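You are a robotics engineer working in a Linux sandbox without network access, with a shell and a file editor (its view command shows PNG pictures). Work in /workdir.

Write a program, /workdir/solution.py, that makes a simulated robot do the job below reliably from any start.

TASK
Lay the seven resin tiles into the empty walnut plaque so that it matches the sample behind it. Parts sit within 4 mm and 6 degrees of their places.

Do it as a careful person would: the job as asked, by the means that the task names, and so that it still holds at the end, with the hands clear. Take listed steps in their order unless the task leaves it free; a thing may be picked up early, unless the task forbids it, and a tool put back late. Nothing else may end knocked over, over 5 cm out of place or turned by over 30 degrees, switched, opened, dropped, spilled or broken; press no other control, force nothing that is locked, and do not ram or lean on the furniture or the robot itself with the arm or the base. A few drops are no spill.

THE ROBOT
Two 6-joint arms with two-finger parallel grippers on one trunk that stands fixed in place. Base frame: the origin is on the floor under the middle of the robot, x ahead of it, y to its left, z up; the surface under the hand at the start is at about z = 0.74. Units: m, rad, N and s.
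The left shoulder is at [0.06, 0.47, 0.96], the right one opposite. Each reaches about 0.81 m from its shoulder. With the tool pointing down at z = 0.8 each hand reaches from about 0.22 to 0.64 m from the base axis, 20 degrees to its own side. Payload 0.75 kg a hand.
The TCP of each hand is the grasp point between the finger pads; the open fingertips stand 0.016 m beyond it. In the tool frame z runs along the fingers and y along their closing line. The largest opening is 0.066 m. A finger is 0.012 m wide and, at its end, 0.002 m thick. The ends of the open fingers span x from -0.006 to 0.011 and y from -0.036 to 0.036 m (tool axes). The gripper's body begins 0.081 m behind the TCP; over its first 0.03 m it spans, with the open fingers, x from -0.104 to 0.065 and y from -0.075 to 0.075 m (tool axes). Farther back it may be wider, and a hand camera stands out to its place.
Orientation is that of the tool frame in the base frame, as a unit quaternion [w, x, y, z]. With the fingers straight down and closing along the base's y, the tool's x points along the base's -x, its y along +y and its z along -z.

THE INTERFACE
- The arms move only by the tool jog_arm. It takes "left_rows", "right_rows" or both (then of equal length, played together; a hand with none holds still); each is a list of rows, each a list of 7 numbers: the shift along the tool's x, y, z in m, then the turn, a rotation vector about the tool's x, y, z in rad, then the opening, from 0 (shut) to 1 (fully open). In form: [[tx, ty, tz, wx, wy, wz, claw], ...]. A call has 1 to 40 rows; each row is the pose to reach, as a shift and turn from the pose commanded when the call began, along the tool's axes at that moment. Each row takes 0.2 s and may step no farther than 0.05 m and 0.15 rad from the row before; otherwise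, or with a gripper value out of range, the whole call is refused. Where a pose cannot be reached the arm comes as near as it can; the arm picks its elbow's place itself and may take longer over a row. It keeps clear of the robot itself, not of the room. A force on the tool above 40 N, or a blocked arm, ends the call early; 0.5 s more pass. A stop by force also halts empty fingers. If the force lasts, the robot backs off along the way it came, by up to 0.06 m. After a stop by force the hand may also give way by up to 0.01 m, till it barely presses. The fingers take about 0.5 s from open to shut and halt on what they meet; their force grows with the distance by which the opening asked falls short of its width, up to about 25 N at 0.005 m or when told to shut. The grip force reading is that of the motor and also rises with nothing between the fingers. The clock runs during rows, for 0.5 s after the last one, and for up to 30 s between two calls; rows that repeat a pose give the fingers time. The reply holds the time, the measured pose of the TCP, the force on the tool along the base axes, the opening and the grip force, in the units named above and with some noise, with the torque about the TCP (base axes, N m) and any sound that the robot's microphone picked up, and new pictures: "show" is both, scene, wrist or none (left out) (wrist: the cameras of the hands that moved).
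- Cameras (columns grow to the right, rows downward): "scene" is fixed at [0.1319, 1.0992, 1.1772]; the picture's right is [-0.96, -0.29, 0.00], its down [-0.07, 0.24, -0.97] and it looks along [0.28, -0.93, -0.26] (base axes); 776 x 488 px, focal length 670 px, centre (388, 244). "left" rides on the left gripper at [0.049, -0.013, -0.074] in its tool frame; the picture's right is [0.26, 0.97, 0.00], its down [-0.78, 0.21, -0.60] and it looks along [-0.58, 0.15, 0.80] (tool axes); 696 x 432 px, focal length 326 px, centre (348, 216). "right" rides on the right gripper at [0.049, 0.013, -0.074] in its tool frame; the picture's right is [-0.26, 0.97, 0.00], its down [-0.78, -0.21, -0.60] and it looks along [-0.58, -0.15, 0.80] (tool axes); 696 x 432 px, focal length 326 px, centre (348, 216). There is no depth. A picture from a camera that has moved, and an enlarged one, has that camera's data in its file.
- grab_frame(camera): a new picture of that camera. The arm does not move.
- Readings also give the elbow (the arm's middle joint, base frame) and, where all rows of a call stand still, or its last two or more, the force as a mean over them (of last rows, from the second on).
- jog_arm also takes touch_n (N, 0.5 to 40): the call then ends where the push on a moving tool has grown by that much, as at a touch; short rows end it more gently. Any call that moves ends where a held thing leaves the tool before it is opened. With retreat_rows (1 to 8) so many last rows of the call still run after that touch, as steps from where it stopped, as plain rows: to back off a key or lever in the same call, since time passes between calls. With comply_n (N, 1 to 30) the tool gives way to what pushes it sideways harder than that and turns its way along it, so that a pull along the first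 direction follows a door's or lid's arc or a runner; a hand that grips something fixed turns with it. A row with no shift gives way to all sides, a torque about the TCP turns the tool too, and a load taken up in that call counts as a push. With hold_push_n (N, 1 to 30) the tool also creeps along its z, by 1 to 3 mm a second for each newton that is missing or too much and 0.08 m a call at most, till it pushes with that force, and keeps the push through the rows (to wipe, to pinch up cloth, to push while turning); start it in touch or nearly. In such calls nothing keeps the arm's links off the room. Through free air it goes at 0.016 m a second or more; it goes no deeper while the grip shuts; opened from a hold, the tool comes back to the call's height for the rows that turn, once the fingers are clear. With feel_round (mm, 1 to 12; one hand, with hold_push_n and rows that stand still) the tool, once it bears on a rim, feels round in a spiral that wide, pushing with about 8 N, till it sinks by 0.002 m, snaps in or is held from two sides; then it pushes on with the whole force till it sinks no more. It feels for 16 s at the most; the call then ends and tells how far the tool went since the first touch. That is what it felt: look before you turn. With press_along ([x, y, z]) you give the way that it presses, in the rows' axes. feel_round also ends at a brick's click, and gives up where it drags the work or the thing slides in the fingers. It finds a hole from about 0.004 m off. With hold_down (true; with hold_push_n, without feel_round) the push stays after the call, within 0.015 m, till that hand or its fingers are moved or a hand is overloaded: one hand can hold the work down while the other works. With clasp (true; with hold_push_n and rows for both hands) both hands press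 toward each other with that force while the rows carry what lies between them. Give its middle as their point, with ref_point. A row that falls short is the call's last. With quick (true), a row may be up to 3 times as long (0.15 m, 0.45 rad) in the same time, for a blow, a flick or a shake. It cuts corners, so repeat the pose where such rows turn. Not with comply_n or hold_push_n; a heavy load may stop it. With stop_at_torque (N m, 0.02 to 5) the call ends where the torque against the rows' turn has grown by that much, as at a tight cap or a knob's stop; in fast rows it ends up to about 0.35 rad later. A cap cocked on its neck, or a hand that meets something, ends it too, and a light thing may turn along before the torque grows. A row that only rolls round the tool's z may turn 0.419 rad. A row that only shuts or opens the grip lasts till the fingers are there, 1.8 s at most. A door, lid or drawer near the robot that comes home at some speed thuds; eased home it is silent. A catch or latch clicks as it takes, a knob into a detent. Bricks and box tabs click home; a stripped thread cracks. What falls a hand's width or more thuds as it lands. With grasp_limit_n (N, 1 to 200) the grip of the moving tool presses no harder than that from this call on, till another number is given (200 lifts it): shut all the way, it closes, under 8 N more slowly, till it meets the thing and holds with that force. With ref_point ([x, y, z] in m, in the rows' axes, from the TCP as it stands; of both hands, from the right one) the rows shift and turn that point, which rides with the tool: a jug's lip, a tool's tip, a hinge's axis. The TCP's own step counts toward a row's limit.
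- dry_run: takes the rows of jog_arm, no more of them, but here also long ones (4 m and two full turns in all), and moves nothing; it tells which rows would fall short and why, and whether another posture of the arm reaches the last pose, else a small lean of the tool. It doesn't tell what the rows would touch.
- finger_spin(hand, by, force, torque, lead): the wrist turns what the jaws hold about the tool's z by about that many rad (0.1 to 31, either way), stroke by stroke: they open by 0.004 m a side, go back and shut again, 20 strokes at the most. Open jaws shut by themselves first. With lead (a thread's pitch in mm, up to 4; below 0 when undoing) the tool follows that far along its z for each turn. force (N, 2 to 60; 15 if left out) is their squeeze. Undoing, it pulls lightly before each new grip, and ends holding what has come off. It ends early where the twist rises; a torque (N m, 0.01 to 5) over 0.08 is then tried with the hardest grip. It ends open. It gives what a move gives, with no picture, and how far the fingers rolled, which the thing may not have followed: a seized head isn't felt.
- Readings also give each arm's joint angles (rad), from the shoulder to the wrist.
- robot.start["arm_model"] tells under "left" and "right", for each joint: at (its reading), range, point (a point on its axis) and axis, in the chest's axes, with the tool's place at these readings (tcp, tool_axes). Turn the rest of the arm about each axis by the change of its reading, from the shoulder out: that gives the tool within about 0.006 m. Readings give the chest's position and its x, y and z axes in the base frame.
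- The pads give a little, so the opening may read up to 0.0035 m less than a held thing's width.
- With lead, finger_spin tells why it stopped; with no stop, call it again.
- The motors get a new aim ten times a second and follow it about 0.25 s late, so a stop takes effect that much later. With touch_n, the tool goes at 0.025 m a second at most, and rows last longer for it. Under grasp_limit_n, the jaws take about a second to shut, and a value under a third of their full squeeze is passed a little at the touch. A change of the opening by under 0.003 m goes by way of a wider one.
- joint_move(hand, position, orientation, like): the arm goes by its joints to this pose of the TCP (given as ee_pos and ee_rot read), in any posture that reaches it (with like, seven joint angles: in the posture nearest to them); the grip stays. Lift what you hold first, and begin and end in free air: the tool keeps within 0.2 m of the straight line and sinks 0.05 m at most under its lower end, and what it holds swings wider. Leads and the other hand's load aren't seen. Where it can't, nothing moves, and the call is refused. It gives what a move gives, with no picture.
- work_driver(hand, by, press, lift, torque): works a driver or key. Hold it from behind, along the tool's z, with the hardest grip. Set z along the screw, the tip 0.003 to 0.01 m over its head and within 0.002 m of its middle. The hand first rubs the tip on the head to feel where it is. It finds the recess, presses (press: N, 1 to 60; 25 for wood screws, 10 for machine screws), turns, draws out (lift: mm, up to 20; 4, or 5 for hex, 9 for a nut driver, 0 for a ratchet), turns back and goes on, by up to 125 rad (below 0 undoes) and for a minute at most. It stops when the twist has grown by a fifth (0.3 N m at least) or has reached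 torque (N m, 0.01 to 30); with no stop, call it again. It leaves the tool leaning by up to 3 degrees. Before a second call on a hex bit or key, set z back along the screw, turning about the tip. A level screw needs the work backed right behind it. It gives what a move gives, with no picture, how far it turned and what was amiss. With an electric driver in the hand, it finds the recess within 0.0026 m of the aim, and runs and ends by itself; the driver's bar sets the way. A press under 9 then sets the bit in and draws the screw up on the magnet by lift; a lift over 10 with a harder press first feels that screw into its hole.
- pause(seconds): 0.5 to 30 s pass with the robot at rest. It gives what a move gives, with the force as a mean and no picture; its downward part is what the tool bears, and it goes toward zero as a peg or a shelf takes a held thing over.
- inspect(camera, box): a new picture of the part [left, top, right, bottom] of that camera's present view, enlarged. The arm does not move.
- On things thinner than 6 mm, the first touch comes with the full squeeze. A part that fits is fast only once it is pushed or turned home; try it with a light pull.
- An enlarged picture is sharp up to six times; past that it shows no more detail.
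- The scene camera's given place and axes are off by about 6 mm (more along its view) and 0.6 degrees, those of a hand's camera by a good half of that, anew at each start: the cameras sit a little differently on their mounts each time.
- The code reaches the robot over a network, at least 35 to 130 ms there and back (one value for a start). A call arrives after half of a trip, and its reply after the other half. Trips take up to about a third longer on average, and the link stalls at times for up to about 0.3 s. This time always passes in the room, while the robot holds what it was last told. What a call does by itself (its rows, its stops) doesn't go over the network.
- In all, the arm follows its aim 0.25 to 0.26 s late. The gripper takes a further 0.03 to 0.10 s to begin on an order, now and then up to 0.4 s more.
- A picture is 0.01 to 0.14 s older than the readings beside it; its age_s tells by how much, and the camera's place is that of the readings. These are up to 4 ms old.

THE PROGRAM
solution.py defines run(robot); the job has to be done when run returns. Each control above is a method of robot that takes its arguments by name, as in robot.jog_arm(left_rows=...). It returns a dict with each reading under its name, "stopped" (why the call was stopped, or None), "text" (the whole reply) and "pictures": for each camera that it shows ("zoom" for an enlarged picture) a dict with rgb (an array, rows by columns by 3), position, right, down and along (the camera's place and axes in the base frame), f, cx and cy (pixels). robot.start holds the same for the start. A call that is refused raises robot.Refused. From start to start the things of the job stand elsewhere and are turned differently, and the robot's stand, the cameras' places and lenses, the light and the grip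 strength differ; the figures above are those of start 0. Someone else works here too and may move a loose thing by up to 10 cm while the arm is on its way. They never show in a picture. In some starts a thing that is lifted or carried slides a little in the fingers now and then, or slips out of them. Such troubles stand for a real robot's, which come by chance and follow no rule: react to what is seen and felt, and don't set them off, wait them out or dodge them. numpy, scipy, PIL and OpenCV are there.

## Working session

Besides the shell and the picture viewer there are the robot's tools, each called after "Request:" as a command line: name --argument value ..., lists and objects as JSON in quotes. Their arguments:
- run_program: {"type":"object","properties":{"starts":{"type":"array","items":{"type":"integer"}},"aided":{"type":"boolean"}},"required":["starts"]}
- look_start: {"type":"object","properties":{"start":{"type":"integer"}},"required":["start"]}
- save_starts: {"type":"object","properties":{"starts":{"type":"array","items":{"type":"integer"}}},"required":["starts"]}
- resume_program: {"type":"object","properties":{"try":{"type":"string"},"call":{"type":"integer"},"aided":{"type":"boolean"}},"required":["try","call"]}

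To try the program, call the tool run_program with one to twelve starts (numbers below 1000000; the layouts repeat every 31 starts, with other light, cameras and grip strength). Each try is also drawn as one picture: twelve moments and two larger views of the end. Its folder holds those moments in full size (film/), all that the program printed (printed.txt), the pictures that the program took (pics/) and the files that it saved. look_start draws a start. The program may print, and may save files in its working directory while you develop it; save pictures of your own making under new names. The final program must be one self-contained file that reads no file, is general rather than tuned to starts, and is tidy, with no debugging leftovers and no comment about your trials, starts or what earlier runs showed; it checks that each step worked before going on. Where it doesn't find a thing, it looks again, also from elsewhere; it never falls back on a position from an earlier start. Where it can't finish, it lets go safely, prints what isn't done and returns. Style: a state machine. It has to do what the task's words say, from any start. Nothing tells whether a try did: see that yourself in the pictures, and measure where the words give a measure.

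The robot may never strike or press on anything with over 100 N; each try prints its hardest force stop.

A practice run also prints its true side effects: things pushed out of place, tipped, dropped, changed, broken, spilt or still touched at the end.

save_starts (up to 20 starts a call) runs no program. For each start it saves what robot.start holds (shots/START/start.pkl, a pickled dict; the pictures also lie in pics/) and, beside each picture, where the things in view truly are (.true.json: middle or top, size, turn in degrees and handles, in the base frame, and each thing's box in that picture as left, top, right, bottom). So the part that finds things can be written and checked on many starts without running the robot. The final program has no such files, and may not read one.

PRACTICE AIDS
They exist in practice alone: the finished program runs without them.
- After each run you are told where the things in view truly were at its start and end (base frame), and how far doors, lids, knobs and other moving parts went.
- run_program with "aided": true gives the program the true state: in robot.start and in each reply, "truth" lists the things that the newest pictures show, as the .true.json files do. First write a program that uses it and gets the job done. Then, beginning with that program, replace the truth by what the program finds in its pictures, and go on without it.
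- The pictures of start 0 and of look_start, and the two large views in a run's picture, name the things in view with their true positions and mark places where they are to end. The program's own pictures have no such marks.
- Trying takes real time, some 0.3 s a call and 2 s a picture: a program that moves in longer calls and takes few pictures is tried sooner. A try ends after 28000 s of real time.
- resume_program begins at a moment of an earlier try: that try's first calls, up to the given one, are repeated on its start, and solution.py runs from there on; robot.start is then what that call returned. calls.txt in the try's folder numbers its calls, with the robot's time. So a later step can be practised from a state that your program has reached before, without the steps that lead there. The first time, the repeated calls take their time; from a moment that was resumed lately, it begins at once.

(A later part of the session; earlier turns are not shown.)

```bash
cd /workdir; cat > /tmp/a.py <<'E'
import json,pickle
import numpy as np
for s in range(33):
    th={}
    for c in ('scene','left','right'):
        for x in json.load(open(f'shots/{s}/pics/000_{c}.true.json'))['things']: th[x['name']]=x
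    d=pickle.load(open(f'shots/{s}/start.pkl','rb'))
    p=d['pictures']['scene']
    print('--',s,'scene',p['position'],p['along'],p['f'],'wf',d['pictures']['left']['f'],d['pictures']['right']['f'], p['rgb'].shape, d['pictures']['left']['rgb'].shape, d['arm_model']['left']['point'][1], d['chest position'])
    print('    ',' | '.join(f"{x['name'].split()[0]} {x['centre'][0]:.3f} {x['centre'][1]:.3f} {x['yaw']:.0f}"+(f" z{x['centre'][2]} t{x['tilt']}" if x['centre'][2]!=0.758 or x['tilt'] else '') for x in th.values()))
E
python3 /tmp/a.py
python3 - <<'E'
from PIL import Image
for k in range(3):
    W=Image.new('RGB',(776*3,488*4))
    for i in range(12):
        s=k*12+i
        if s<33: W.paste(Image.open(f'/workdir/shots/{s}/pics/000_scene.png'),(776*(i%3),488*(i//3)))
    W.resize((776*3*3//4,488*3)).save(f'/tmp/m{k}.png')
E
```

```text
-- 0 scene [0.1319 1.0992 1.1772] [ 0.278  -0.926  -0.2552] 670.4 wf 326.2 326.2 (488, 776, 3) (432, 696, 3) [0.06, 0.47, 0.0] [0.0001, 0.0001, 0.96]
     green 0.458 0.189 -60 | pink 0.486 0.289 -165 | orange 0.570 0.193 -25 | white 0.598 0.283 -50 | teal 0.468 -0.205 -170 | purple 0.516 -0.368 -16 | blue 0.587 -0.219 -55 | empty 0.532 -0.010 -90 | inlay 0.672 -0.010 -90 z0.748 t0
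-- 1 scene [0.2112 0.8166 1.1052] [ 0.3071 -0.9062 -0.2908] 638.7 wf 326.2 326.2 (488, 776, 3) (432, 696, 3) [0.06, 0.47, 0.0] [-0.0, -0.0002, 0.96]
     green 0.458 0.239 -60 | pink 0.501 0.337 -165 | orange 0.570 0.243 -25 | white 0.598 0.333 -50 | teal 0.468 -0.155 -170 | purple 0.507 -0.285 -139 | blue 0.587 -0.168 -55 | empty 0.532 0.040 -90
-- 2 scene [0.0856 0.7153 1.1703] [ 0.4385 -0.8232 -0.3607] 644.5 wf 326.2 326.2 (488, 776, 3) (432, 696, 3) [0.06, 0.47, 0.0] [0.0, 0.0001, 0.9602]
     green 0.458 0.189 -60 | pink 0.486 0.289 -165 | orange 0.570 0.193 -25 | white 0.599 0.299 -149 | teal 0.468 -0.205 -170 | purple 0.526 -0.379 89 | blue 0.601 -0.208 -28 | empty 0.532 -0.010 -90
-- 3 scene [0.0723 1.0704 1.2474] [ 0.3202 -0.8898 -0.3251] 670.4 wf 326.2 326.2 (488, 776, 3) (432, 696, 3) [0.06, 0.47, 0.0] [0.0001, -0.0002, 0.96]
     green 0.458 0.189 -60 | pink 0.486 0.289 -165 | orange 0.570 0.193 -25 | white 0.592 0.293 -60 | teal 0.468 -0.205 -170 | purple 0.531 -0.396 11 z0.754 t16 | blue 0.587 -0.219 -55 | empty 0.532 -0.010 -90 | inlay 0.672 -0.010 -90 z0.748 t0
-- 4 scene [0.2866 0.7462 1.2388] [ 0.1798 -0.8643 -0.4697] 583.4 wf 326.2 326.2 (488, 776, 3) (432, 696, 3) [0.06, 0.47, 0.0] [0.0001, -0.0, 0.96]
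     green 0.455 0.184 179 | pink 0.486 0.289 -165 | orange 0.570 0.193 -25 | white 0.598 0.283 -50 | teal 0.461 -0.204 65 | purple 0.511 -0.383 92 z0.757 t18 | blue 0.587 -0.219 -55 | empty 0.532 -0.010 -90 | inlay 0.672 -0.010 -90 z0.748 t0
-- 5 scene [-0.2441 -0.4888  1.2465] [ 0.6948  0.6002 -0.3963] 670.4 wf 326.2 326.2 (488, 776, 3) (432, 696, 3) [0.06, 0.47, 0.0] [-0.0003, -0.0001, 0.96]
     green 0.458 0.189 -60 | pink 0.486 0.289 -165 | orange 0.572 0.164 10 | white 0.598 0.283 -50 | teal 0.468 -0.205 -170 | purple 0.503 -0.320 -40 | blue 0.588 -0.194 -51 | empty 0.532 -0.010 -90
-- 6 scene [0.0299 0.6923 1.1042] [ 0.5615 -0.7813 -0.2725] 670.4 wf 326.2 326.2 (488, 776, 3) (432, 696, 3) [0.06, 0.47, 0.0] [0.0, 0.0, 0.9601]
     green 0.453 0.173 117 | pink 0.486 0.289 -165 | orange 0.570 0.193 -25 | white 0.598 0.283 -50 | teal 0.468 -0.205 -170 | purple 0.505 -0.332 88 | blue 0.565 -0.183 118 | empty 0.532 -0.010 -90 | inlay 0.672 -0.010 -90 z0.748 t0 | finished 0.772 -0.010 -90 z0.846 t0
-- 7 scene [0.3112 0.8007 1.1323] [ 0.1515 -0.932  -0.3291] 621.1 wf 326.2 326.2 (488, 776, 3) (432, 696, 3) [0.06, 0.47, 0.0] [-0.0001, -0.0, 0.9602]
     green 0.458 0.189 -60 | pink 0.486 0.289 -165 | orange 0.570 0.193 -25 | white 0.582 0.307 -14 | teal 0.468 -0.205 -170 | purple 0.503 -0.320 -40 | blue 0.587 -0.219 -55 | empty 0.532 -0.010 -90
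-- 8 scene [0.1185 0.671  1.067 ] [ 0.3988 -0.8818 -0.2516] 670.4 wf 326.2 326.2 (488, 776, 3) (432, 696, 3) [0.06, 0.47, 0.0] [0.0, -0.0002, 0.96]
     green 0.458 0.089 -60 | pink 0.486 0.189 -165 | orange 0.559 0.084 137 | white 0.598 0.183 -50 | teal 0.468 -0.305 -170 | purple 0.605 -0.513 22 z0.749 t0 | blue 0.587 -0.319 -55 | empty 0.532 -0.110 -90 | inlay 0.672 -0.110 -90 z0.748 t0 | finished 0.772 -0.110 -90 z0.846 t0
-- 9 scene [0.1116 1.0566 1.3114] [ 0.2873 -0.8805 -0.3771] 670.4 wf 326.2 326.2 (488, 776, 3) (432, 696, 3) [0.06, 0.47, 0.0] [0.0, -0.0001, 0.96]
     green 0.458 0.189 -60 | pink 0.486 0.289 -165 | orange 0.570 0.193 -25 | white 0.598 0.283 -50 | teal 0.468 -0.205 -170 | purple 0.503 -0.319 -40 | blue 0.588 -0.185 173 | empty 0.532 -0.010 -90 | inlay 0.672 -0.010 -90 z0.748 t0
-- 10 scene [-0.0552  1.0283  1.2147] [ 0.5381 -0.791  -0.2912] 670.4 wf 326.2 326.2 (488, 776, 3) (432, 696, 3) [0.06, 0.47, 0.0] [0.0, 0.0, 0.9601]
     green 0.458 0.239 -60 | pink 0.486 0.339 -165 | orange 0.591 0.232 -72 | white 0.598 0.333 -50 | teal 0.468 -0.155 -170 | purple 0.531 -0.303 68 | blue 0.587 -0.169 -55 | empty 0.532 0.040 -90
-- 11 scene [0.0445 0.6629 1.2082] [ 0.5414 -0.7369 -0.4048] 642.7 wf 326.2 326.2 (488, 776, 3) (432, 696, 3) [0.06, 0.47, 0.0] [-0.0002, 0.0, 0.96]
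     green 0.458 0.189 -60 | pink 0.486 0.289 -165 | orange 0.558 0.185 40 | white 0.598 0.283 -50 | teal 0.468 -0.205 -170 | purple 0.484 -0.450 99 z0.749 t0 | blue 0.587 -0.218 -55 | empty 0.532 -0.010 -90 | inlay 0.672 -0.010 -90 z0.748 t0
-- 12 scene [0.1456 0.8088 1.0982] [ 0.3803 -0.883  -0.275 ] 658.3 wf 326.2 326.2 (488, 776, 3) (432, 696, 3) [0.06, 0.47, 0.0] [0.0, -0.0001, 0.9599]
     green 0.458 0.239 -60 | pink 0.486 0.339 -165 | orange 0.577 0.213 25 | white 0.594 0.353 -6 | teal 0.468 -0.155 -170 | purple 0.503 -0.270 -40 | blue 0.604 -0.170 -49 | empty 0.532 0.040 -90
-- 13 scene [0.3048 0.711  1.2215] [ 0.1679 -0.8734 -0.4572] 566.7 wf 326.2 326.2 (488, 776, 3) (432, 696, 3) [0.06, 0.47, 0.0] [-0.0001, 0.0001, 0.9599]
     green 0.468 0.123 -96 | pink 0.478 0.266 4 | orange 0.570 0.143 -25 | white 0.598 0.233 -50 | teal 0.468 -0.255 -170 | purple 0.420 -0.455 180 z0.749 t0 | blue 0.581 -0.267 -136 | empty 0.532 -0.060 -90
-- 14 scene [-0.0963  0.989   1.2482] [ 0.4606 -0.8307 -0.3128] 670.4 wf 326.2 326.2 (488, 776, 3) (432, 696, 3) [0.06, 0.47, 0.0] [-0.0001, 0.0001, 0.96]
     green 0.458 0.189 -60 | pink 0.486 0.289 -165 | orange 0.570 0.193 -25 | white 0.598 0.283 -50 | teal 0.468 -0.205 -170 | purple 0.490 -0.347 14 | blue 0.575 -0.177 35 | empty 0.532 -0.010 -90
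-- 15 scene [0.2024 0.6974 1.1407] [ 0.3007 -0.8896 -0.3438] 610.7 wf 326.2 326.2 (488, 776, 3) (432, 696, 3) [0.06, 0.47, 0.0] [-0.0, 0.0001, 0.9601]
     green 0.458 0.139 -60 | pink 0.486 0.239 -165 | orange 0.574 0.111 140 | white 0.583 0.224 -175 | teal 0.468 -0.255 -170 | purple 0.497 -0.395 2 | blue 0.582 -0.261 134 | empty 0.532 -0.060 -90 | inlay 0.672 -0.060 -90 z0.748 t0
-- 16 scene [-0.1191  0.9918  1.1272] [ 0.5853 -0.7852 -0.2022] 670.4 wf 326.2 326.2 (488, 776, 3) (432, 696, 3) [0.06, 0.47, 0.0] [0.0, 0.0, 0.9599]
     green 0.458 0.189 -60 | pink 0.486 0.289 -165 | orange 0.570 0.193 -25 | white 0.598 0.283 -50 | teal 0.468 -0.205 -170 | purple 0.512 -0.387 119 z0.757 t12 | blue 0.587 -0.218 -55 | empty 0.532 -0.010 -90 | inlay 0.672 -0.010 -90 z0.748 t0
-- 17 scene [0.0947 0.7395 1.0664] [ 0.4389 -0.8613 -0.2559] 670.4 wf 326.2 326.2 (488, 776, 3) (432, 696, 3) [0.06, 0.47, 0.0] [0.0, 0.0002, 0.9601]
     green 0.458 0.189 -60 | pink 0.486 0.289 -165 | orange 0.570 0.193 -25 | white 0.596 0.295 -156 | teal 0.468 -0.205 -170 | purple 0.510 -0.351 -109 | blue 0.588 -0.208 -144 | empty 0.532 -0.010 -90 | inlay 0.672 -0.010 -90 z0.748 t0 | finished 0.772 -0.010 -90 z0.846 t0
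-- 18 scene [0.1097 0.7007 1.1982] [ 0.4019 -0.8145 -0.4184] 648.9 wf 326.2 326.2 (488, 776, 3) (432, 696, 3) [0.06, 0.47, 0.0] [0.0, 0.0001, 0.9599]
     green 0.458 0.189 -60 | pink 0.486 0.289 -165 | orange 0.570 0.193 -25 | white 0.598 0.283 -50 | teal 0.468 -0.205 -170 | purple 0.503 -0.319 -40 | blue 0.587 -0.218 -55 | empty 0.532 -0.010 -90 | inlay 0.672 -0.010 -90 z0.748 t0
-- 19 scene [0.0832 0.7709 1.1581] [ 0.4351 -0.8258 -0.3587] 670.4 wf 326.2 326.2 (488, 776, 3) (432, 696, 3) [0.06, 0.47, 0.0] [-0.0001, 0.0001, 0.9601]
     green 0.458 0.239 -60 | pink 0.486 0.339 -165 | orange 0.570 0.228 -40 | white 0.585 0.356 53 | teal 0.468 -0.155 -170 | purple 0.504 -0.310 -171 | blue 0.587 -0.169 -55 | empty 0.532 0.040 -90 | inlay 0.672 0.040 -90 z0.748 t0 | finished 0.772 0.040 -90 z0.846 t0
-- 20 scene [0.0577 0.6644 1.272 ] [ 0.4926 -0.6886 -0.5322] 670.4 wf 326.2 326.2 (488, 776, 3) (432, 696, 3) [0.06, 0.47, 0.0] [0.0, 0.0002, 0.96]
     green 0.458 0.189 -60 | pink 0.457 0.309 109 | orange 0.570 0.193 -25 | white 0.598 0.283 -50 | teal 0.468 -0.205 -170 | purple 0.503 -0.340 48 | blue 0.588 -0.203 -60 | empty 0.532 -0.010 -90
-- 21 scene [0.0567 1.1345 1.1369] [ 0.3418 -0.9147 -0.2158] 670.4 wf 326.2 326.2 (488, 776, 3) (432, 696, 3) [0.06, 0.47, 0.0] [0.0, -0.0, 0.96]
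     green 0.458 0.239 -60 | pink 0.486 0.339 -165 | orange 0.570 0.243 -25 | white 0.598 0.333 -50 | teal 0.468 -0.155 -170 | purple 0.503 -0.270 -40 | blue 0.593 -0.137 57 | empty 0.532 0.040 -90 | inlay 0.672 0.040 -90 z0.748 t0 | finished 0.772 0.040 -90 z0.846 t0
-- 22 scene [0.1016 0.6823 1.089 ] [ 0.4208 -0.8679 -0.2639] 659.9 wf 326.2 326.2 (488, 776, 3) (432, 696, 3) [0.06, 0.47, 0.0] [-0.0001, -0.0001, 0.9599]
     green 0.458 0.139 -60 | pink 0.486 0.239 -165 | orange 0.570 0.143 -25 | white 0.598 0.233 -50 | teal 0.455 -0.263 79 | purple 0.506 -0.402 114 | blue 0.587 -0.269 -55 | empty 0.532 -0.060 -90 | inlay 0.672 -0.060 -90 z0.748 t0
-- 23 scene [-0.1135  0.9717  1.1029] [ 0.5835 -0.7927 -0.1768] 670.4 wf 326.2 326.2 (488, 776, 3) (432, 696, 3) [0.06, 0.47, 0.0] [0.0, -0.0001, 0.96]
     green 0.458 0.139 -60 | pink 0.486 0.239 -165 | orange 0.570 0.143 -25 | white 0.605 0.256 56 | teal 0.468 -0.255 -170 | purple 0.520 -0.386 100 | blue 0.605 -0.262 -55 | empty 0.532 -0.060 -90
-- 24 scene [-0.0238  1.0022  1.3068] [ 0.4731 -0.7663 -0.4347] 670.4 wf 326.2 326.2 (488, 776, 3) (432, 696, 3) [0.06, 0.47, 0.0] [0.0, 0.0002, 0.96]
     green 0.458 0.189 -60 | pink 0.486 0.289 -165 | orange 0.570 0.193 -25 | white 0.598 0.283 -50 | teal 0.468 -0.205 -170 | purple 0.540 -0.412 -119 z0.749 t0 | blue 0.579 -0.194 -150 | empty 0.532 -0.010 -90
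-- 25 scene [0.1051 0.6986 1.2127] [ 0.4036 -0.8074 -0.4303] 595.9 wf 326.2 326.2 (488, 776, 3) (432, 696, 3) [0.06, 0.47, 0.0] [0.0, -0.0001, 0.9601]
     green 0.458 0.189 -60 | pink 0.473 0.296 -43 | orange 0.570 0.193 -25 | white 0.598 0.283 -50 | teal 0.468 -0.205 -170 | purple 0.462 -0.440 -18 z0.749 t0 | blue 0.587 -0.218 -55 | empty 0.532 -0.010 -90
-- 26 scene [0.1327 1.102  1.3937] [ 0.2563 -0.8443 -0.4705] 670.4 wf 326.2 326.2 (488, 776, 3) (432, 696, 3) [0.06, 0.47, 0.0] [0.0, -0.0001, 0.9601]
     green 0.458 0.239 -60 | pink 0.465 0.363 84 | orange 0.570 0.243 -25 | white 0.598 0.333 -50 | teal 0.468 -0.155 -170 | purple 0.504 -0.292 -131 | blue 0.587 -0.169 -55 | empty 0.532 0.040 -90
-- 27 scene [0.0598 1.0576 1.2614] [ 0.3391 -0.8671 -0.3648] 670.4 wf 326.2 326.2 (488, 776, 3) (432, 696, 3) [0.06, 0.47, 0.0] [0.0001, 0.0001, 0.9601]
     green 0.447 0.195 30 | pink 0.486 0.289 -165 | orange 0.570 0.193 -25 | white 0.598 0.283 -50 | teal 0.468 -0.205 -170 | purple 0.503 -0.320 -40 | blue 0.567 -0.218 120 | empty 0.532 -0.010 -90
-- 28 scene [0.0265 0.6794 1.1267] [ 0.5669 -0.7532 -0.3337] 670.4 wf 326.2 326.2 (488, 776, 3) (432, 696, 3) [0.06, 0.47, 0.0] [0.0, 0.0001, 0.96]
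     green 0.458 0.189 -60 | pink 0.486 0.289 -165 | orange 0.570 0.193 -25 | white 0.598 0.283 -50 | teal 0.477 -0.201 -33 | purple 0.487 -0.350 -127 | blue 0.587 -0.218 -55 | empty 0.532 -0.010 -90 | inlay 0.672 -0.010 -90 z0.748 t0
-- 29 scene [-0.6826  1.3664  1.6027] [ 0.6343 -0.6768 -0.3737] 670.4 wf 326.2 326.2 (488, 776, 3) (432, 696, 3) [0.06, 0.47, 0.0] [0.0, 0.0, 0.9599]
     green 0.458 0.189 -60 | pink 0.463 0.309 90 | orange 0.570 0.193 -25 | white 0.590 0.307 150 | teal 0.468 -0.205 -170 | purple 0.519 -0.377 56 | blue 0.587 -0.219 -55 | empty 0.532 -0.010 -90 | inlay 0.672 -0.010 -90 z0.748 t0
-- 30 scene [-0.3212  1.1023  1.4925] [ 0.5642 -0.7209 -0.4025] 670.4 wf 326.2 326.2 (488, 776, 3) (432, 696, 3) [0.06, 0.47, 0.0] [-0.0, -0.0002, 0.9601]
     green 0.458 0.089 -60 | pink 0.486 0.189 -165 | orange 0.570 0.093 -25 | white 0.598 0.183 -50 | teal 0.468 -0.305 -170 | purple 0.489 -0.451 -112 | blue 0.587 -0.319 -55 | empty 0.532 -0.110 -90
-- 31 scene [0.1038 0.7202 1.1256] [ 0.4232 -0.8503 -0.3129] 641.1 wf 326.2 326.2 (488, 776, 3) (432, 696, 3) [0.06, 0.47, 0.0] [-0.0001, 0.0, 0.96]
     green 0.458 0.189 -60 | pink 0.486 0.289 -165 | orange 0.570 0.193 -25 | white 0.598 0.283 -50 | teal 0.468 -0.205 -170 | purple 0.516 -0.368 -16 | blue 0.587 -0.219 -55 | empty 0.532 -0.010 -90
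-- 32 scene [0.2733 0.7887 1.2479] [ 0.2003 -0.8392 -0.5055] 658.5 wf 326.2 326.2 (488, 776, 3) (432, 696, 3) [0.06, 0.47, 0.0] [0.0001, -0.0002, 0.9599]
     green 0.458 0.239 -60 | pink 0.501 0.337 -165 | orange 0.570 0.243 -25 | white 0.598 0.333 -50 | teal 0.468 -0.155 -170 | purple 0.507 -0.285 -139 | blue 0.587 -0.168 -55 | empty 0.532 0.040 -90
```

View /tmp/m0.png

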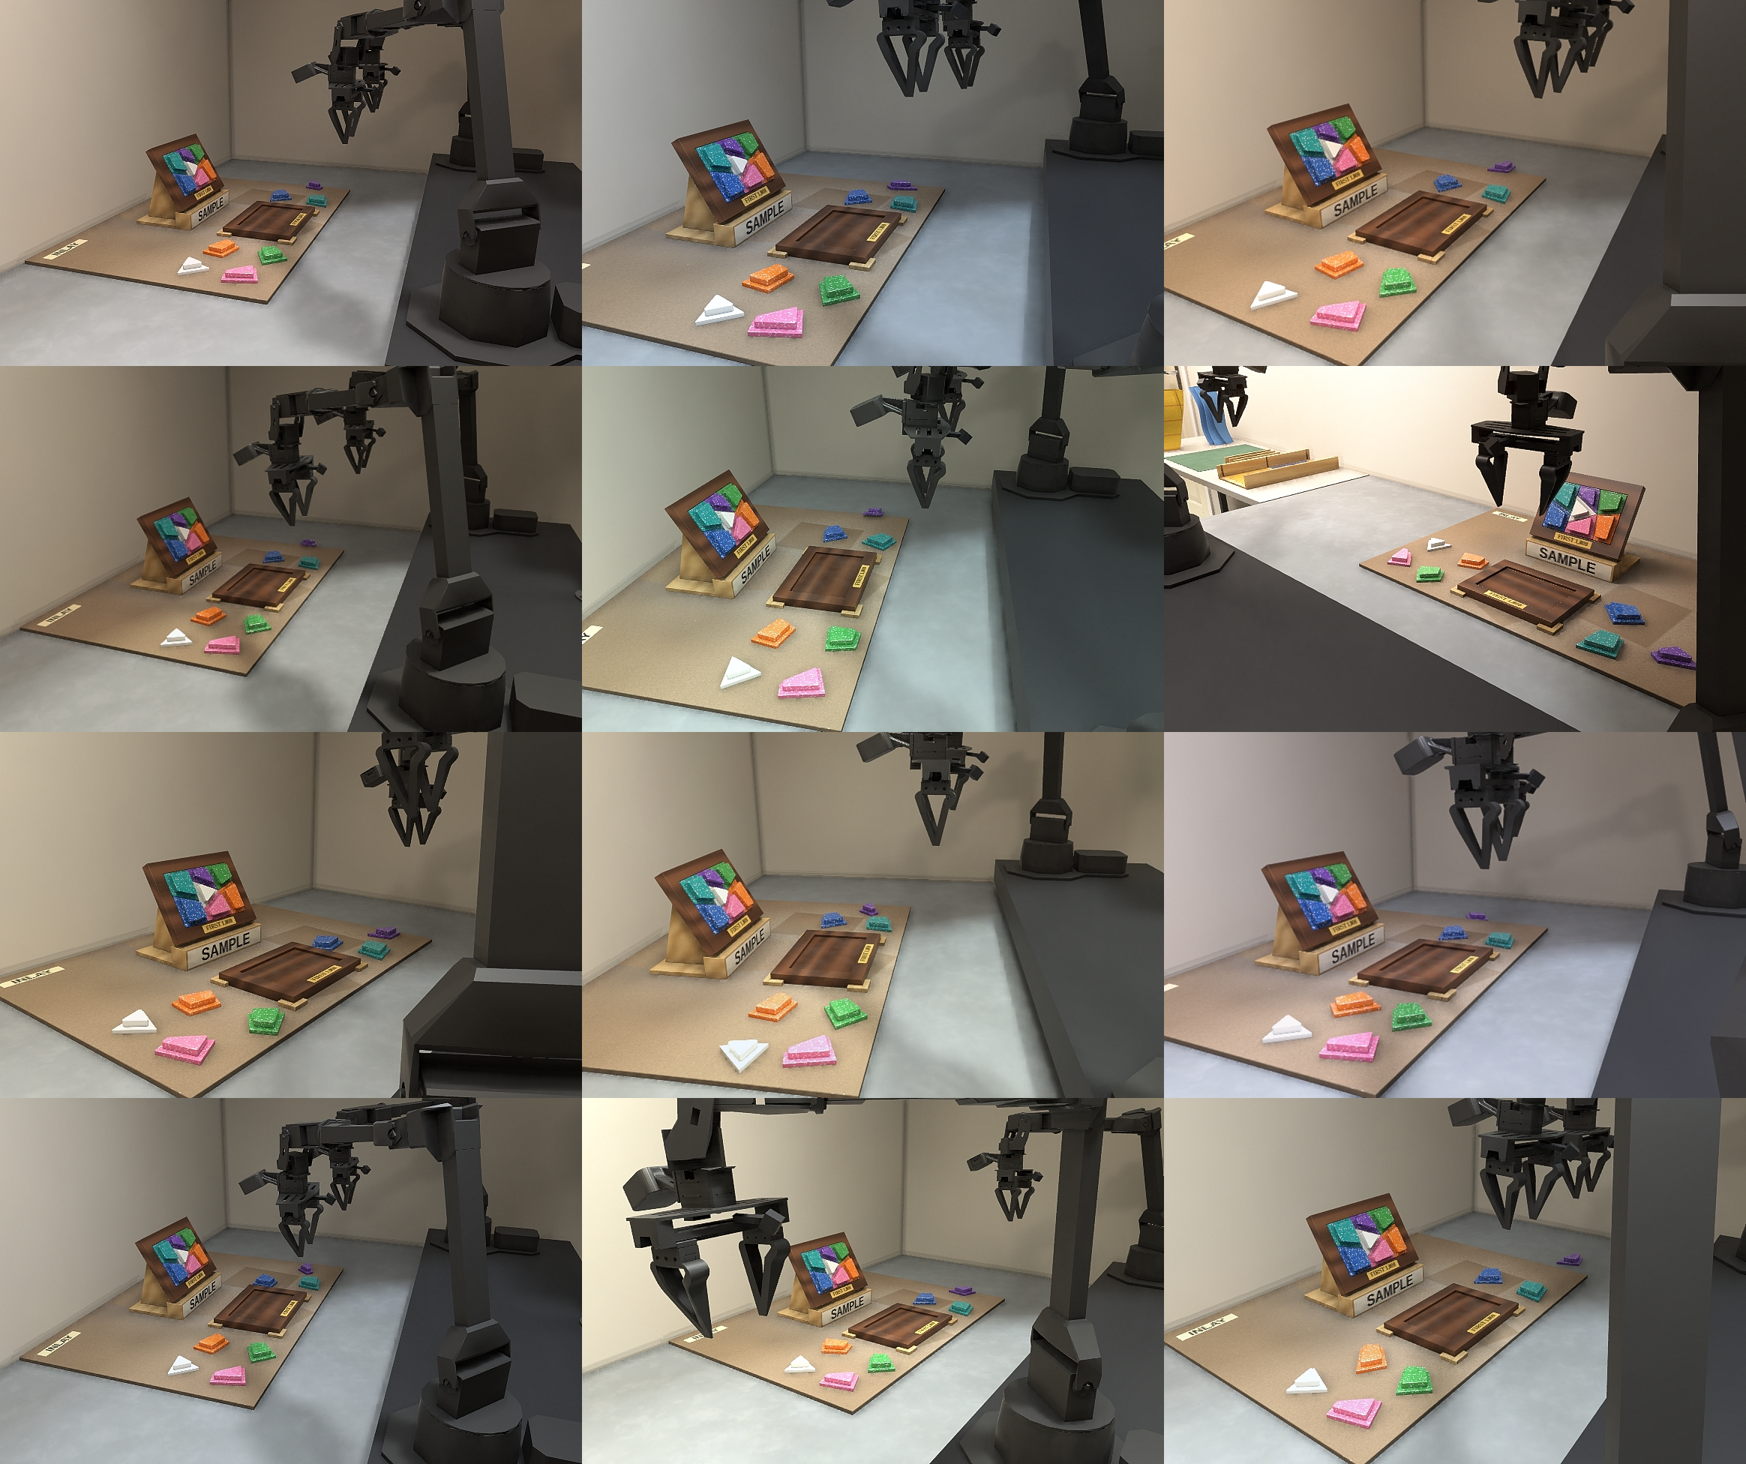

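```bash
mkdir -p /workdir/dev; cd /workdir; cat > dev/base.py <<'E'
import numpy as np, pickle, time
from scipy.spatial.transform import Rotation as Rot

def q2R(q): return Rot.from_quat([q[1],q[2],q[3],q[0]]).as_matrix()
DOWN=np.diag([-1.,1,-1])
def Rz(a): return Rot.from_rotvec([0,0,a]).as_matrix()
def Ry(a): return Rot.from_rotvec([0,a,0]).as_matrix()
def Rx(a): return Rot.from_rotvec([a,0,0]).as_matrix()
LOG=[]
def log(tag,r,**k):
    d={a:b for a,b in r.items() if a!='text'}; d['tag']=tag; d.update(k); LOG.append(d)
class Arm:
    def __init__(s,robot,side):
        s.r=robot; s.side=side; s.last=robot.start
        s.cp=np.array(robot.start[side+'_ee_pos'],float); s.cR=q2R(robot.start[side+'_ee_rot']); s.g=1.0
    @property
    def p(s): return np.array(s.last[s.side+'_ee_pos'],float)
    @property
    def R(s): return q2R(s.last[s.side+'_ee_rot'])
    def go(s,p,R=None,g=None,step=0.04,hold=0,tag='',**kw):
        p=np.array(p,float); R=s.cR if R is None else R; g=s.g if g is None else g
        d=s.cR.T@(p-s.cp); w=Rot.from_matrix(s.cR.T@R).as_rotvec()
        n=max(1,int(np.ceil(max(np.linalg.norm(d)/step,np.linalg.norm(w)/0.13))))
        rows=[[*(d*i/n),*(w*i/n),g] for i in range(1,n+1)]
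        rows+= [rows[-1]]*hold
        rows=[[float(x) for x in r] for r in rows]
        s.last=s.r.jog_arm(**{s.side+'_rows':rows},**kw)
        s.cp,s.cR,s.g=p,R,g
        e=Rot.from_matrix(s.R@R.T).as_rotvec()
        print(tag,s.side,'t',s.last['time_s'],'cmd',p.round(4),'err mm',((s.p-p)*1e3).round(1),'deg',np.degrees(e).round(2),'F',s.last[s.side+'_ft_force'],'gap',s.last[s.side+'_finger_gap'],'q',s.last[s.side+'_joint angles'],s.last['stopped'])
        log(tag,s.last,cp=p,cR=R,side=s.side)
        return s.last
E
cat dev/base.py > solution.py; cat >> solution.py <<'E'
def quad(robot,cam,tag,n=2):
    for j in range(n):
        for i in range(n):
            r=robot.inspect(camera=cam,box=[696*i//n,432*j//n,696*(i+1)//n,432*(j+1)//n]); log(tag+f'_z{j}{i}',r)
    z=r['pictures']['zoom']; print(r['text']); print({k:(v if k!='rgb' else v.shape) for k,v in z.items()})
def run(robot):
    L=Arm(robot,'left'); R=Arm(robot,'right')
    log('start',robot.start)
    print(robot.start.keys())
    r=L.go([0.45,0.2,0.92],DOWN,show='both',tag='a'); print(r['text'])
    L.go([0.50,0.24,0.90],Ry(0.6)@DOWN,show='both',tag='b'); quad(robot,'left','b')
    R.go([0.35,-0.3,1.0],DOWN,tag='r')
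    L.go([0.50,0.0,0.92],Ry(0.6)@DOWN,show='both',tag='c'); quad(robot,'left','c')
    L.go([0.52,0.0,0.82],DOWN,show='both',tag='d'); quad(robot,'left','d')
    L.go([0.52,0.0,0.95],DOWN,tag='d2')
    L.go([0.62,-0.01,0.90],Ry(-0.35)@DOWN,show='both',tag='e'); quad(robot,'left','e')
    r=robot.inspect(camera='left',box=[0,0,696,432]); log('full',r); print(r['pictures']['zoom']['rgb'].shape)
    r=robot.inspect(camera='left',box=[200,60,500,360]); log('sq',r); print(r['pictures']['zoom']['rgb'].shape)
    r=robot.inspect(camera='left',box=[100,160,600,260]); log('wide',r); print(r['pictures']['zoom']['rgb'].shape)
    L.go([0.45,0.1,0.95],DOWN,g=0,show='wrist',hold=3,tag='f')
    L.go([0.45,0.1,0.95],DOWN,g=0.5,show='wrist',hold=3,tag='g')
    pickle.dump(LOG,open('log.pkl','wb'))
E
```

```text
(no output)
```

Request:
run_program --starts '[0]' --aided true

```text
start 0: the program ran to its end; ended at 16 s after 28 calls; force stops 0; side effects: none; picture: runs/004_start0/film.png
truly, at the start (base frame, m): green inlay tile middle [0.458, 0.189, 0.758], turned -60.0 degrees; pink inlay tile middle [0.486, 0.289, 0.758], turned -165.0 degrees; orange inlay tile middle [0.57, 0.193, 0.758], turned -25.0 degrees; white inlay tile middle [0.598, 0.283, 0.758], turned -50.0 degrees; teal inlay tile middle [0.468, -0.205, 0.758], turned -170.0 degrees; purple inlay tile middle [0.516, -0.368, 0.758], turned -16.0 degrees; blue inlay tile middle [0.587, -0.219, 0.758], turned -55.0 degrees; empty walnut plaque middle [0.532, -0.01, 0.758], turned -90.0 degrees; inlay work board middle [0.672, -0.01, 0.748], turned -90.0 degrees
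truly, at the end (base frame, m): green inlay tile middle [0.459, 0.186, 0.758], turned -62.0 degrees; pink inlay tile middle [0.5, 0.282, 0.758], turned -165.0 degrees; orange inlay tile middle [0.57, 0.193, 0.758], turned -25.0 degrees; white inlay tile middle [0.598, 0.283, 0.758], turned -50.0 degrees; teal inlay tile middle [0.468, -0.205, 0.758], turned -170.0 degrees; purple inlay tile middle [0.516, -0.368, 0.758], turned -16.0 degrees; blue inlay tile middle [0.587, -0.219, 0.758], turned -55.0 degrees; empty walnut plaque middle [0.532, -0.01, 0.758], turned -90.0 degrees; inlay work board middle [0.672, -0.01, 0.748], turned -90.0 degrees
-13.7, 6.3, -0.9] gap 0.0658 q [0.4, 1.098, 0.0, 0.401, 0.274, 2.171, 0.503] None
2.00 times; it has an f, cx and cy of its own
{'position': array([0.4976, 0.225 , 0.9782]), 'right': array([-0.2142,  0.9664,  0.1422]), 'down': array([0.9766, 0.209 , 0.0512]), 'along': array([ 0.0197,  0.1498, -0.9885]), 'f': 652.4, 'cx': 0.0, 'cy': 0.0, 'age_s': 0.05, 'rgb': (432, 696, 3)}
r right t 4.9 cmd [ 0.35 -0.3   1.  ] err mm [ 3.1  3.2 -1.8] deg [0.   0.34 0.  ] F [7.2, 4.9, 1.3] gap 0.0659 q [0.532, -0.037, 0.0, 1.822, 0.003, 1.361, 0.529] None
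c left t 5.7 cmd [0.5  0.   0.92] err mm [ -2.4 235.4 -29.8] deg [-0.37 -0.41  0.35] F [14.6, -5.8, -2.6] gap 0.0658 q [0.401, 1.148, 0.0, 0.333, 0.283, 2.196, 0.508] None
2.00 times; it has an f, cx and cy of its own
{'position': array([0.4981, 0.2227, 0.9786]), 'right': array([-0.2182,  0.9663,  0.1363]), 'down': array([0.9755, 0.212 , 0.0587]), 'along': array([ 0.0278,  0.1457, -0.9889]), 'f': 652.4, 'cx': 0.0, 'cy': 0.0, 'age_s': 0.038, 'rgb': (432, 696, 3)}
d left t 7.6 cmd [0.52 0.   0.82] err mm [  2.4 231.2  -5.1] deg [-1.26 -1.95  0.34] F [-0.8, 0.0, 10.8] gap 0.0658 q [0.476, 0.723, 0.0, 1.302, 0.003, 1.079, 0.478] None
2.00 times; it has an f, cx and cy of its own
{'position': array([0.4699, 0.2197, 0.8939]), 'right': array([-0.2596,  0.965 , -0.0359]), 'down': array([0.7467, 0.2243, 0.6263]), 'along': array([ 0.6124,  0.1358, -0.7788]), 'f': 652.4, 'cx': 0.0, 'cy': 0.0, 'age_s': 0.05, 'rgb': (432, 696, 3)}
d2 left t 9.3 cmd [0.52 0.   0.95] err mm [ -5.9 234.7 -35. ] deg [0.34 0.46 0.23] F [0.6, -0.5, -4.6] gap 0.0658 q [0.478, 0.604, 0.0, 1.162, -0.002, 1.386, 0.482] None
e left t 10.5 cmd [ 0.62 -0.01  0.9 ] err mm [-10.2 232.7 -16.3] deg [-0.66 -0.12 -0.23] F [-14.5, 6.1, -0.5] gap 0.0658 q [0.471, 0.749, 0.0, 1.051, -0.171, 1.028, 0.532] None
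2.00 times; it has an f, cx and cy of its own
{'position': array([0.5396, 0.2104, 0.9358]), 'right': array([-0.2362,  0.966 , -0.1044]), 'down': array([0.5163, 0.2158, 0.8287]), 'along': array([ 0.8231,  0.1418, -0.5498]), 'f': 652.4, 'cx': 0.0, 'cy': 0.0, 'age_s': 0.026, 'rgb': (432, 696, 3)}
(432, 696, 3)
(432, 696, 3)
(432, 696, 3)
f left t 13.5 cmd [0.45 0.1  0.95] err mm [ -4.2 231.9 -25.3] deg [-0.57 -1.03  0.23] F [9.3, -4.3, -0.6] gap 0.0 q [0.342, 0.236, 0.0, 1.723, 0.003, 1.164, 0.344] None
g left t 15.9 cmd [0.45 0.1  0.95] err mm [ -3.2 231.1 -24.8] deg [-0.8  -1.26  0.23] F [1.3, -0.5, 0.2] gap 0.0331 q [0.342, 0.236, 0.0, 1.723, 0.007, 1.159, 0.344] None
```

```bash
cd /workdir; ls runs/004_start0 runs/004_start0/pics; cat runs/004_start0/printed.txt | cut -c1-600; cat runs/004_start0/calls.txt | cut -c1-400
```

```text
runs/004_start0:
calls.txt
film
film.png
log.pkl
pics
printed.txt
solution.py

runs/004_start0/pics:
000_left.json
000_left.png
000_right.json
000_right.png
000_scene.json
000_scene.png
001_left.json
001_left.png
001_scene.json
001_scene.png
002_left.json
002_left.png
002_scene.json
002_scene.png
003_zoom.json
003_zoom.png
004_zoom.json
004_zoom.png
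005_zoom.json
005_zoom.png
006_zoom.json
006_zoom.png
008_left.json
008_left.png
008_scene.json
008_scene.png
009_zoom.json
009_zoom.png
010_zoom.json
010_zoom.png
011_zoom.json
011_zoom.png
012_zoom.json
012_zoom.png
013_left.json
013_left.png
013_scene.json
013_scene.png
014_zoom.json
014_zoom.png
015_zoom.json
015_zoom.png
016_zoom.json
016_zoom.png
017_zoom.json
017_zoom.png
019_left.json
019_left.png
019_scene.json
019_scene.png
020_zoom.json
020_zoom.png
021_zoom.json
021_zoom.png
022_zoom.json
022_zoom.png
023_zoom.json
023_zoom.png
024_zoom.json
024_zoom.png
025_zoom.json
025_zoom.png
026_zoom.json
026_zoom.png
027_left.json
027_left.png
028_left.json
028_left.png
dict_keys(['stopped', 'text', 'time_s', 'left_ee_pos', 'left_ee_rot', 'left_ft_force', 'left_torque', 'left_finger_gap', 'left_grasp_force', 'left_joint angles', 'left_elbow', 'right_ee_pos', 'right_ee_rot', 'right_ft_force', 'right_torque', 'right_finger_gap', 'right_grasp_force', 'right_joint angles', 'right_elbow', 'chest position', 'chest axes', 'truth', 'pictures', 'arm_model'])
a left t 1.6 cmd [0.45 0.2  0.92] err mm [ 1.9 -2.   3.2] deg [-0.34 -0.11  0.34] F [-3.5, 2.6, 2.0] gap 0.0658 q [0.606, 0.461, 0.0, 1.377, 0.005, 1.3, 0.609] None
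time_s: 1.6
left_ee_pos: [0.4519, 0.198, 0.9232]
left_ee_rot: [0.001, -0.003, 1.0, -0.003]
left_ft_force: [-3.5, 2.6, 2.0]
left_torque: [0.12, 0.02, 0.07]
left_finger_gap: 0.0658
left_grasp_force: 0.1
left_joint angles: [0.606, 0.461, 0.0, 1.377, 0.005, 1.3, 0.609]
left_elbow: [0.2156, 0.3654, 1.204]
right_ee_pos: [0.3162, -0.1594, 1.0365]
right_ee_rot: [-0.006, -0.002, 1.0, -0.009]
right_ft_force: [-1.7, -3.0, -1.5]
right_torque: [0.14, -0.03, 0.04]
right_finger_gap: 0.0659
right_grasp_force: 0.1
right_joint angles: [0.881, 0.162, 0.0, 1.443, 0.0, 1.559, 0.876]
right_elbow: [0.1273, -0.3876, 1.2463]
left joints allow a turn about the tool's z of: [3.665, -2.443]
chest position: [0.0001, 0.0001, 0.96]
chest axes: [[1.0, 0.0, 0.0], [0.0, 1.0, 0.0], [0.0, 0.0, 1.0]]
b left t 3.2 cmd [0.5  0.24 0.9 ] err mm [-3.9 -2.3 -0.8] deg [-0.19 -0.77  0.54] F [-13.7, 6.3, -0.9] gap 0.0658 q [0.4, 1.098, 0.0, 0.401, 0.274, 2.171, 0.503] None
2.00 times; it has an f, cx and cy of its own
{'position': array([0.4976, 0.225 , 0.9782]), 'right': array([-0.2142,  0.9664,  0.1422]), 'down': array([0.9766, 0.209 , 0.0512]), 'along': array([ 0.0197,  0.1498, -0.9885]), 'f': 652.4, 'cx': 0.0, 'cy': 0.0, 'age_s': 0.05, 'rgb': (432, 696, 3)}
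r right t 4.9 cmd [ 0.35 -0.3   1.  ] err mm [ 3.1  3.2 -1.8] deg [0.   0.34 0.  ] F [7.2, 4.9, 1.3] gap 0.0659 q [0.532, -0.037, 0.0, 1.822, 0.003, 1.361, 0.529] None
c left t 5.7 cmd [0.5  0.   0.92] err mm [ -2.4 235.4 -29.8] deg [-0.37 -0.41  0.35] F [14.6, -5.8, -2.6] gap 0.0658 q [0.401, 1.148, 0.0, 0.333, 0.283, 2.196, 0.508] None
2.00 times; it has an f, cx and cy of its own
{'position': array([0.4981, 0.2227, 0.9786]), 'right': array([-0.2182,  0.9663,  0.1363]), 'down': array([0.9755, 0.212 , 0.0587]), 'along': array([ 0.0278,  0.1457, -0.9889]), 'f': 652.4, 'cx': 0.0, 'cy': 0.0, 'age_s': 0.038, 'rgb': (432, 696, 3)}
d left t 7.6 cmd [0.52 0.   0.82] err mm [  2.4 231.2  -5.1] deg [-1.26 -1.95  0.34] F [-0.8, 0.0, 10.8] gap 0.0658 q [0.476, 0.723, 0.0, 1.302, 0.003, 1.079, 0.478] None
2.00 times; it has an f, cx and cy of its own
{'position': array([0.4699, 0.2197, 0.8939]), 'right': array([-0.2596,  0.965 , -0.0359]), 'down': array([0.7467, 0.2243, 0.6263]), 'along': array([ 0.6124,  0.1358, -0.7788]), 'f': 652.4, 'cx': 0.0, 'cy': 0.0, 'age_s': 0.05, 'rgb': (432, 696, 3)}
d2 left t 9.3 cmd [0.52 0.   0.95] err mm [ -5.9 234.7 -35. ] deg [0.34 0.46 0.23] F [0.6, -0.5, -4.6] gap 0.0658 q [0.478, 0.604, 0.0, 1.162, -0.002, 1.386, 0.482] None
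e left t 10.5 cmd [ 0.62 -0.01  0.9 ] err mm [-10.2 232.7 -16.3] deg [-0.66 -0.12 -0.23] F [-14.5, 6.1, -0.5] gap 0.0658 q [0.471, 0.749, 0.0, 1.051, -0.171, 1.028, 0.532] None
2.00 times; it has an f, cx and cy of its own
{'position': array([0.5396, 0.2104, 0.9358]), 'right': array([-0.2362,  0.966 , -0.1044]), 'down': array([0.5163, 0.2158, 0.8287]), 'along': array([ 0.8231,  0.1418, -0.5498]), 'f': 652.4, 'cx': 0.0, 'cy': 0.0, 'age_s': 0.026, 'rgb': (432, 696, 3)}
(432, 696, 3)
(432, 696, 3)
(432, 696, 3)
f left t 13.5 cmd [0.45 0.1  0.95] err mm [ -4.2 231.9 -25.3] deg [-0.57 -1.03  0.23] F [9.3, -4.3, -0.6] gap 0.0 q [0.342, 0.236, 0.0, 1.723, 0.003, 1.164, 0.344] None
g left t 15.9 cmd [0.45 0.1  0.95] err mm [ -3.2 231.1 -24.8] deg [-0.8  -1.26  0.23] F [1.3, -0.5, 0.2] gap 0.0331 q [0.342, 0.236, 0.0, 1.723, 0.007, 1.159, 0.344] None
1 1.6 s jog_arm
2 3.2 s jog_arm
3 3.2 s inspect
4 3.3 s inspect
5 3.4 s inspect
6 3.5 s inspect
7 4.9 s jog_arm
8 5.7 s jog_arm
9 5.8 s inspect
10 5.9 s inspect
11 5.9 s inspect
12 6.0 s inspect
13 7.6 s jog_arm
14 7.7 s inspect
15 7.8 s inspect
16 7.9 s inspect
17 7.9 s inspect
18 9.3 s jog_arm
19 10.5 s jog_arm
20 10.6 s inspect
21 10.7 s inspect
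22 10.8 s inspect
23 10.8 s inspect
24 10.9 s inspect
25 11.0 s inspect
26 11.1 s inspect
27 13.5 s jog_arm
28 15.9 s jog_arm
```

View /workdir/runs/004_start0/film.png

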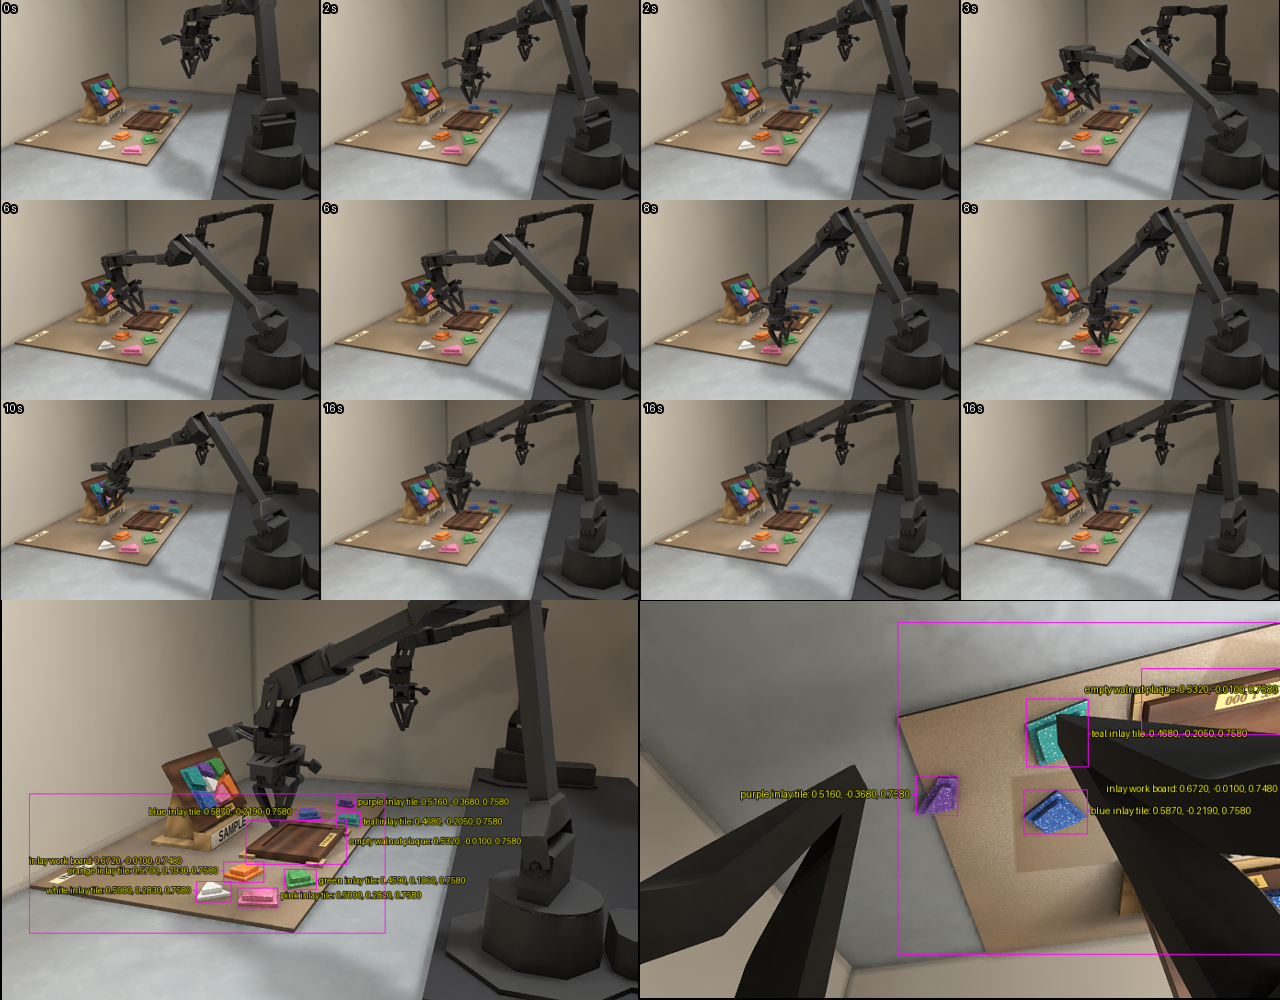

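```bash
cd /workdir; cat > dev/mont.py <<'E'
import sys
from PIL import Image
out,n=sys.argv[1],int(sys.argv[2]); fs=sys.argv[3:]
ims=[Image.open(f).convert('RGB') for f in fs]
w=max(i.width for i in ims);h=max(i.height for i in ims)
W=Image.new('RGB',(w*n,h*((len(ims)+n-1)//n)))
for k,i in enumerate(ims): W.paste(i,(w*(k%n),h*(k//n)))
if W.width>1600: W=W.resize((1600,W.height*1600//W.width),Image.LANCZOS)
W.save(out)
E
P=runs/004_start0/pics; python3 dev/mont.py /tmp/a.png 2 $P/003_zoom.png $P/004_zoom.png $P/005_zoom.png $P/006_zoom.png;  python3 dev/mont.py /tmp/b.png 2 $P/013_left.png $P/013_scene.png $P/027_left.png $P/028_left.png
python3 - <<'E'
import pickle
for d in pickle.load(open('/workdir/runs/004_start0/log.pkl','rb')):
    print(d['tag'],d.get('time_s'),[(t['name'][:5],t['centre'],t['yaw']) for t in d.get('truth',[]) if t['name'][:4] in('pink','gree')])
print(d.keys())
E
```

```text
start 0.0 [('green', [0.458, 0.189, 0.758], -60.0), ('pink ', [0.486, 0.289, 0.758], -165.0)]
a 1.6 [('green', [0.458, 0.189, 0.758], -60.0), ('pink ', [0.486, 0.289, 0.758], -165.0)]
b 3.2 [('green', [0.458, 0.189, 0.758], -60.0), ('pink ', [0.486, 0.289, 0.758], -165.0)]
b_z00 None [('green', [0.458, 0.189, 0.758], -60.0), ('pink ', [0.486, 0.289, 0.758], -165.0)]
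b_z01 None [('green', [0.458, 0.189, 0.758], -60.0), ('pink ', [0.486, 0.289, 0.758], -165.0)]
b_z10 None [('green', [0.458, 0.189, 0.758], -60.0), ('pink ', [0.486, 0.289, 0.758], -165.0)]
b_z11 None [('green', [0.458, 0.189, 0.758], -60.0), ('pink ', [0.486, 0.289, 0.758], -165.0)]
r 4.9 [('green', [0.458, 0.189, 0.758], -60.0), ('pink ', [0.486, 0.289, 0.758], -165.0)]
c 5.7 [('green', [0.458, 0.189, 0.758], -60.0), ('pink ', [0.486, 0.289, 0.758], -165.0)]
c_z00 None [('green', [0.458, 0.189, 0.758], -60.0), ('pink ', [0.486, 0.289, 0.758], -165.0)]
c_z01 None [('green', [0.458, 0.189, 0.758], -60.0), ('pink ', [0.486, 0.289, 0.758], -165.0)]
c_z10 None [('green', [0.458, 0.189, 0.758], -60.0), ('pink ', [0.486, 0.289, 0.758], -165.0)]
c_z11 None [('green', [0.458, 0.189, 0.758], -60.0), ('pink ', [0.486, 0.289, 0.758], -165.0)]
d 7.6 [('green', [0.458, 0.189, 0.758], -60.0), ('pink ', [0.491, 0.286, 0.758], -165.0)]
d_z00 None [('green', [0.458, 0.189, 0.758], -60.0), ('pink ', [0.491, 0.286, 0.758], -165.0)]
d_z01 None [('green', [0.458, 0.189, 0.758], -60.0), ('pink ', [0.492, 0.286, 0.758], -165.0)]
d_z10 None [('green', [0.458, 0.189, 0.758], -60.0), ('pink ', [0.492, 0.286, 0.758], -165.0)]
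d_z11 None [('green', [0.458, 0.189, 0.758], -60.0), ('pink ', [0.492, 0.286, 0.758], -165.0)]
d2 9.3 [('green', [0.459, 0.186, 0.758], -62.0), ('pink ', [0.5, 0.282, 0.758], -165.0)]
e 10.5 [('green', [0.459, 0.186, 0.758], -62.0), ('pink ', [0.5, 0.282, 0.758], -165.0)]
e_z00 None [('green', [0.459, 0.186, 0.758], -62.0), ('pink ', [0.5, 0.282, 0.758], -165.0)]
e_z01 None [('green', [0.459, 0.186, 0.758], -62.0), ('pink ', [0.5, 0.282, 0.758], -165.0)]
e_z10 None [('green', [0.459, 0.186, 0.758], -62.0), ('pink ', [0.5, 0.282, 0.758], -165.0)]
e_z11 None [('green', [0.459, 0.186, 0.758], -62.0), ('pink ', [0.5, 0.282, 0.758], -165.0)]
full None [('green', [0.459, 0.186, 0.758], -62.0), ('pink ', [0.5, 0.282, 0.758], -165.0)]
sq None [('green', [0.459, 0.186, 0.758], -62.0), ('pink ', [0.5, 0.282, 0.758], -165.0)]
wide None [('green', [0.459, 0.186, 0.758], -62.0), ('pink ', [0.5, 0.282, 0.758], -165.0)]
f 13.5 [('green', [0.459, 0.186, 0.758], -62.0), ('pink ', [0.5, 0.282, 0.758], -165.0)]
g 15.9 [('green', [0.459, 0.186, 0.758], -62.0), ('pink ', [0.5, 0.282, 0.758], -165.0)]
dict_keys(['stopped', 'time_s', 'left_ee_pos', 'left_ee_rot', 'left_ft_force', 'left_mean force', 'left_torque', 'left_finger_gap', 'left_grasp_force', 'left_joint angles', 'left_elbow', 'right_ee_pos', 'right_ee_rot', 'right_ft_force', 'right_mean force', 'right_torque', 'right_finger_gap', 'right_grasp_force', 'right_joint angles', 'right_elbow', "left joints allow a turn about the tool's z of", 'chest position', 'chest axes', 'truth', 'pictures', 'tag', 'cp', 'cR', 'side'])
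```

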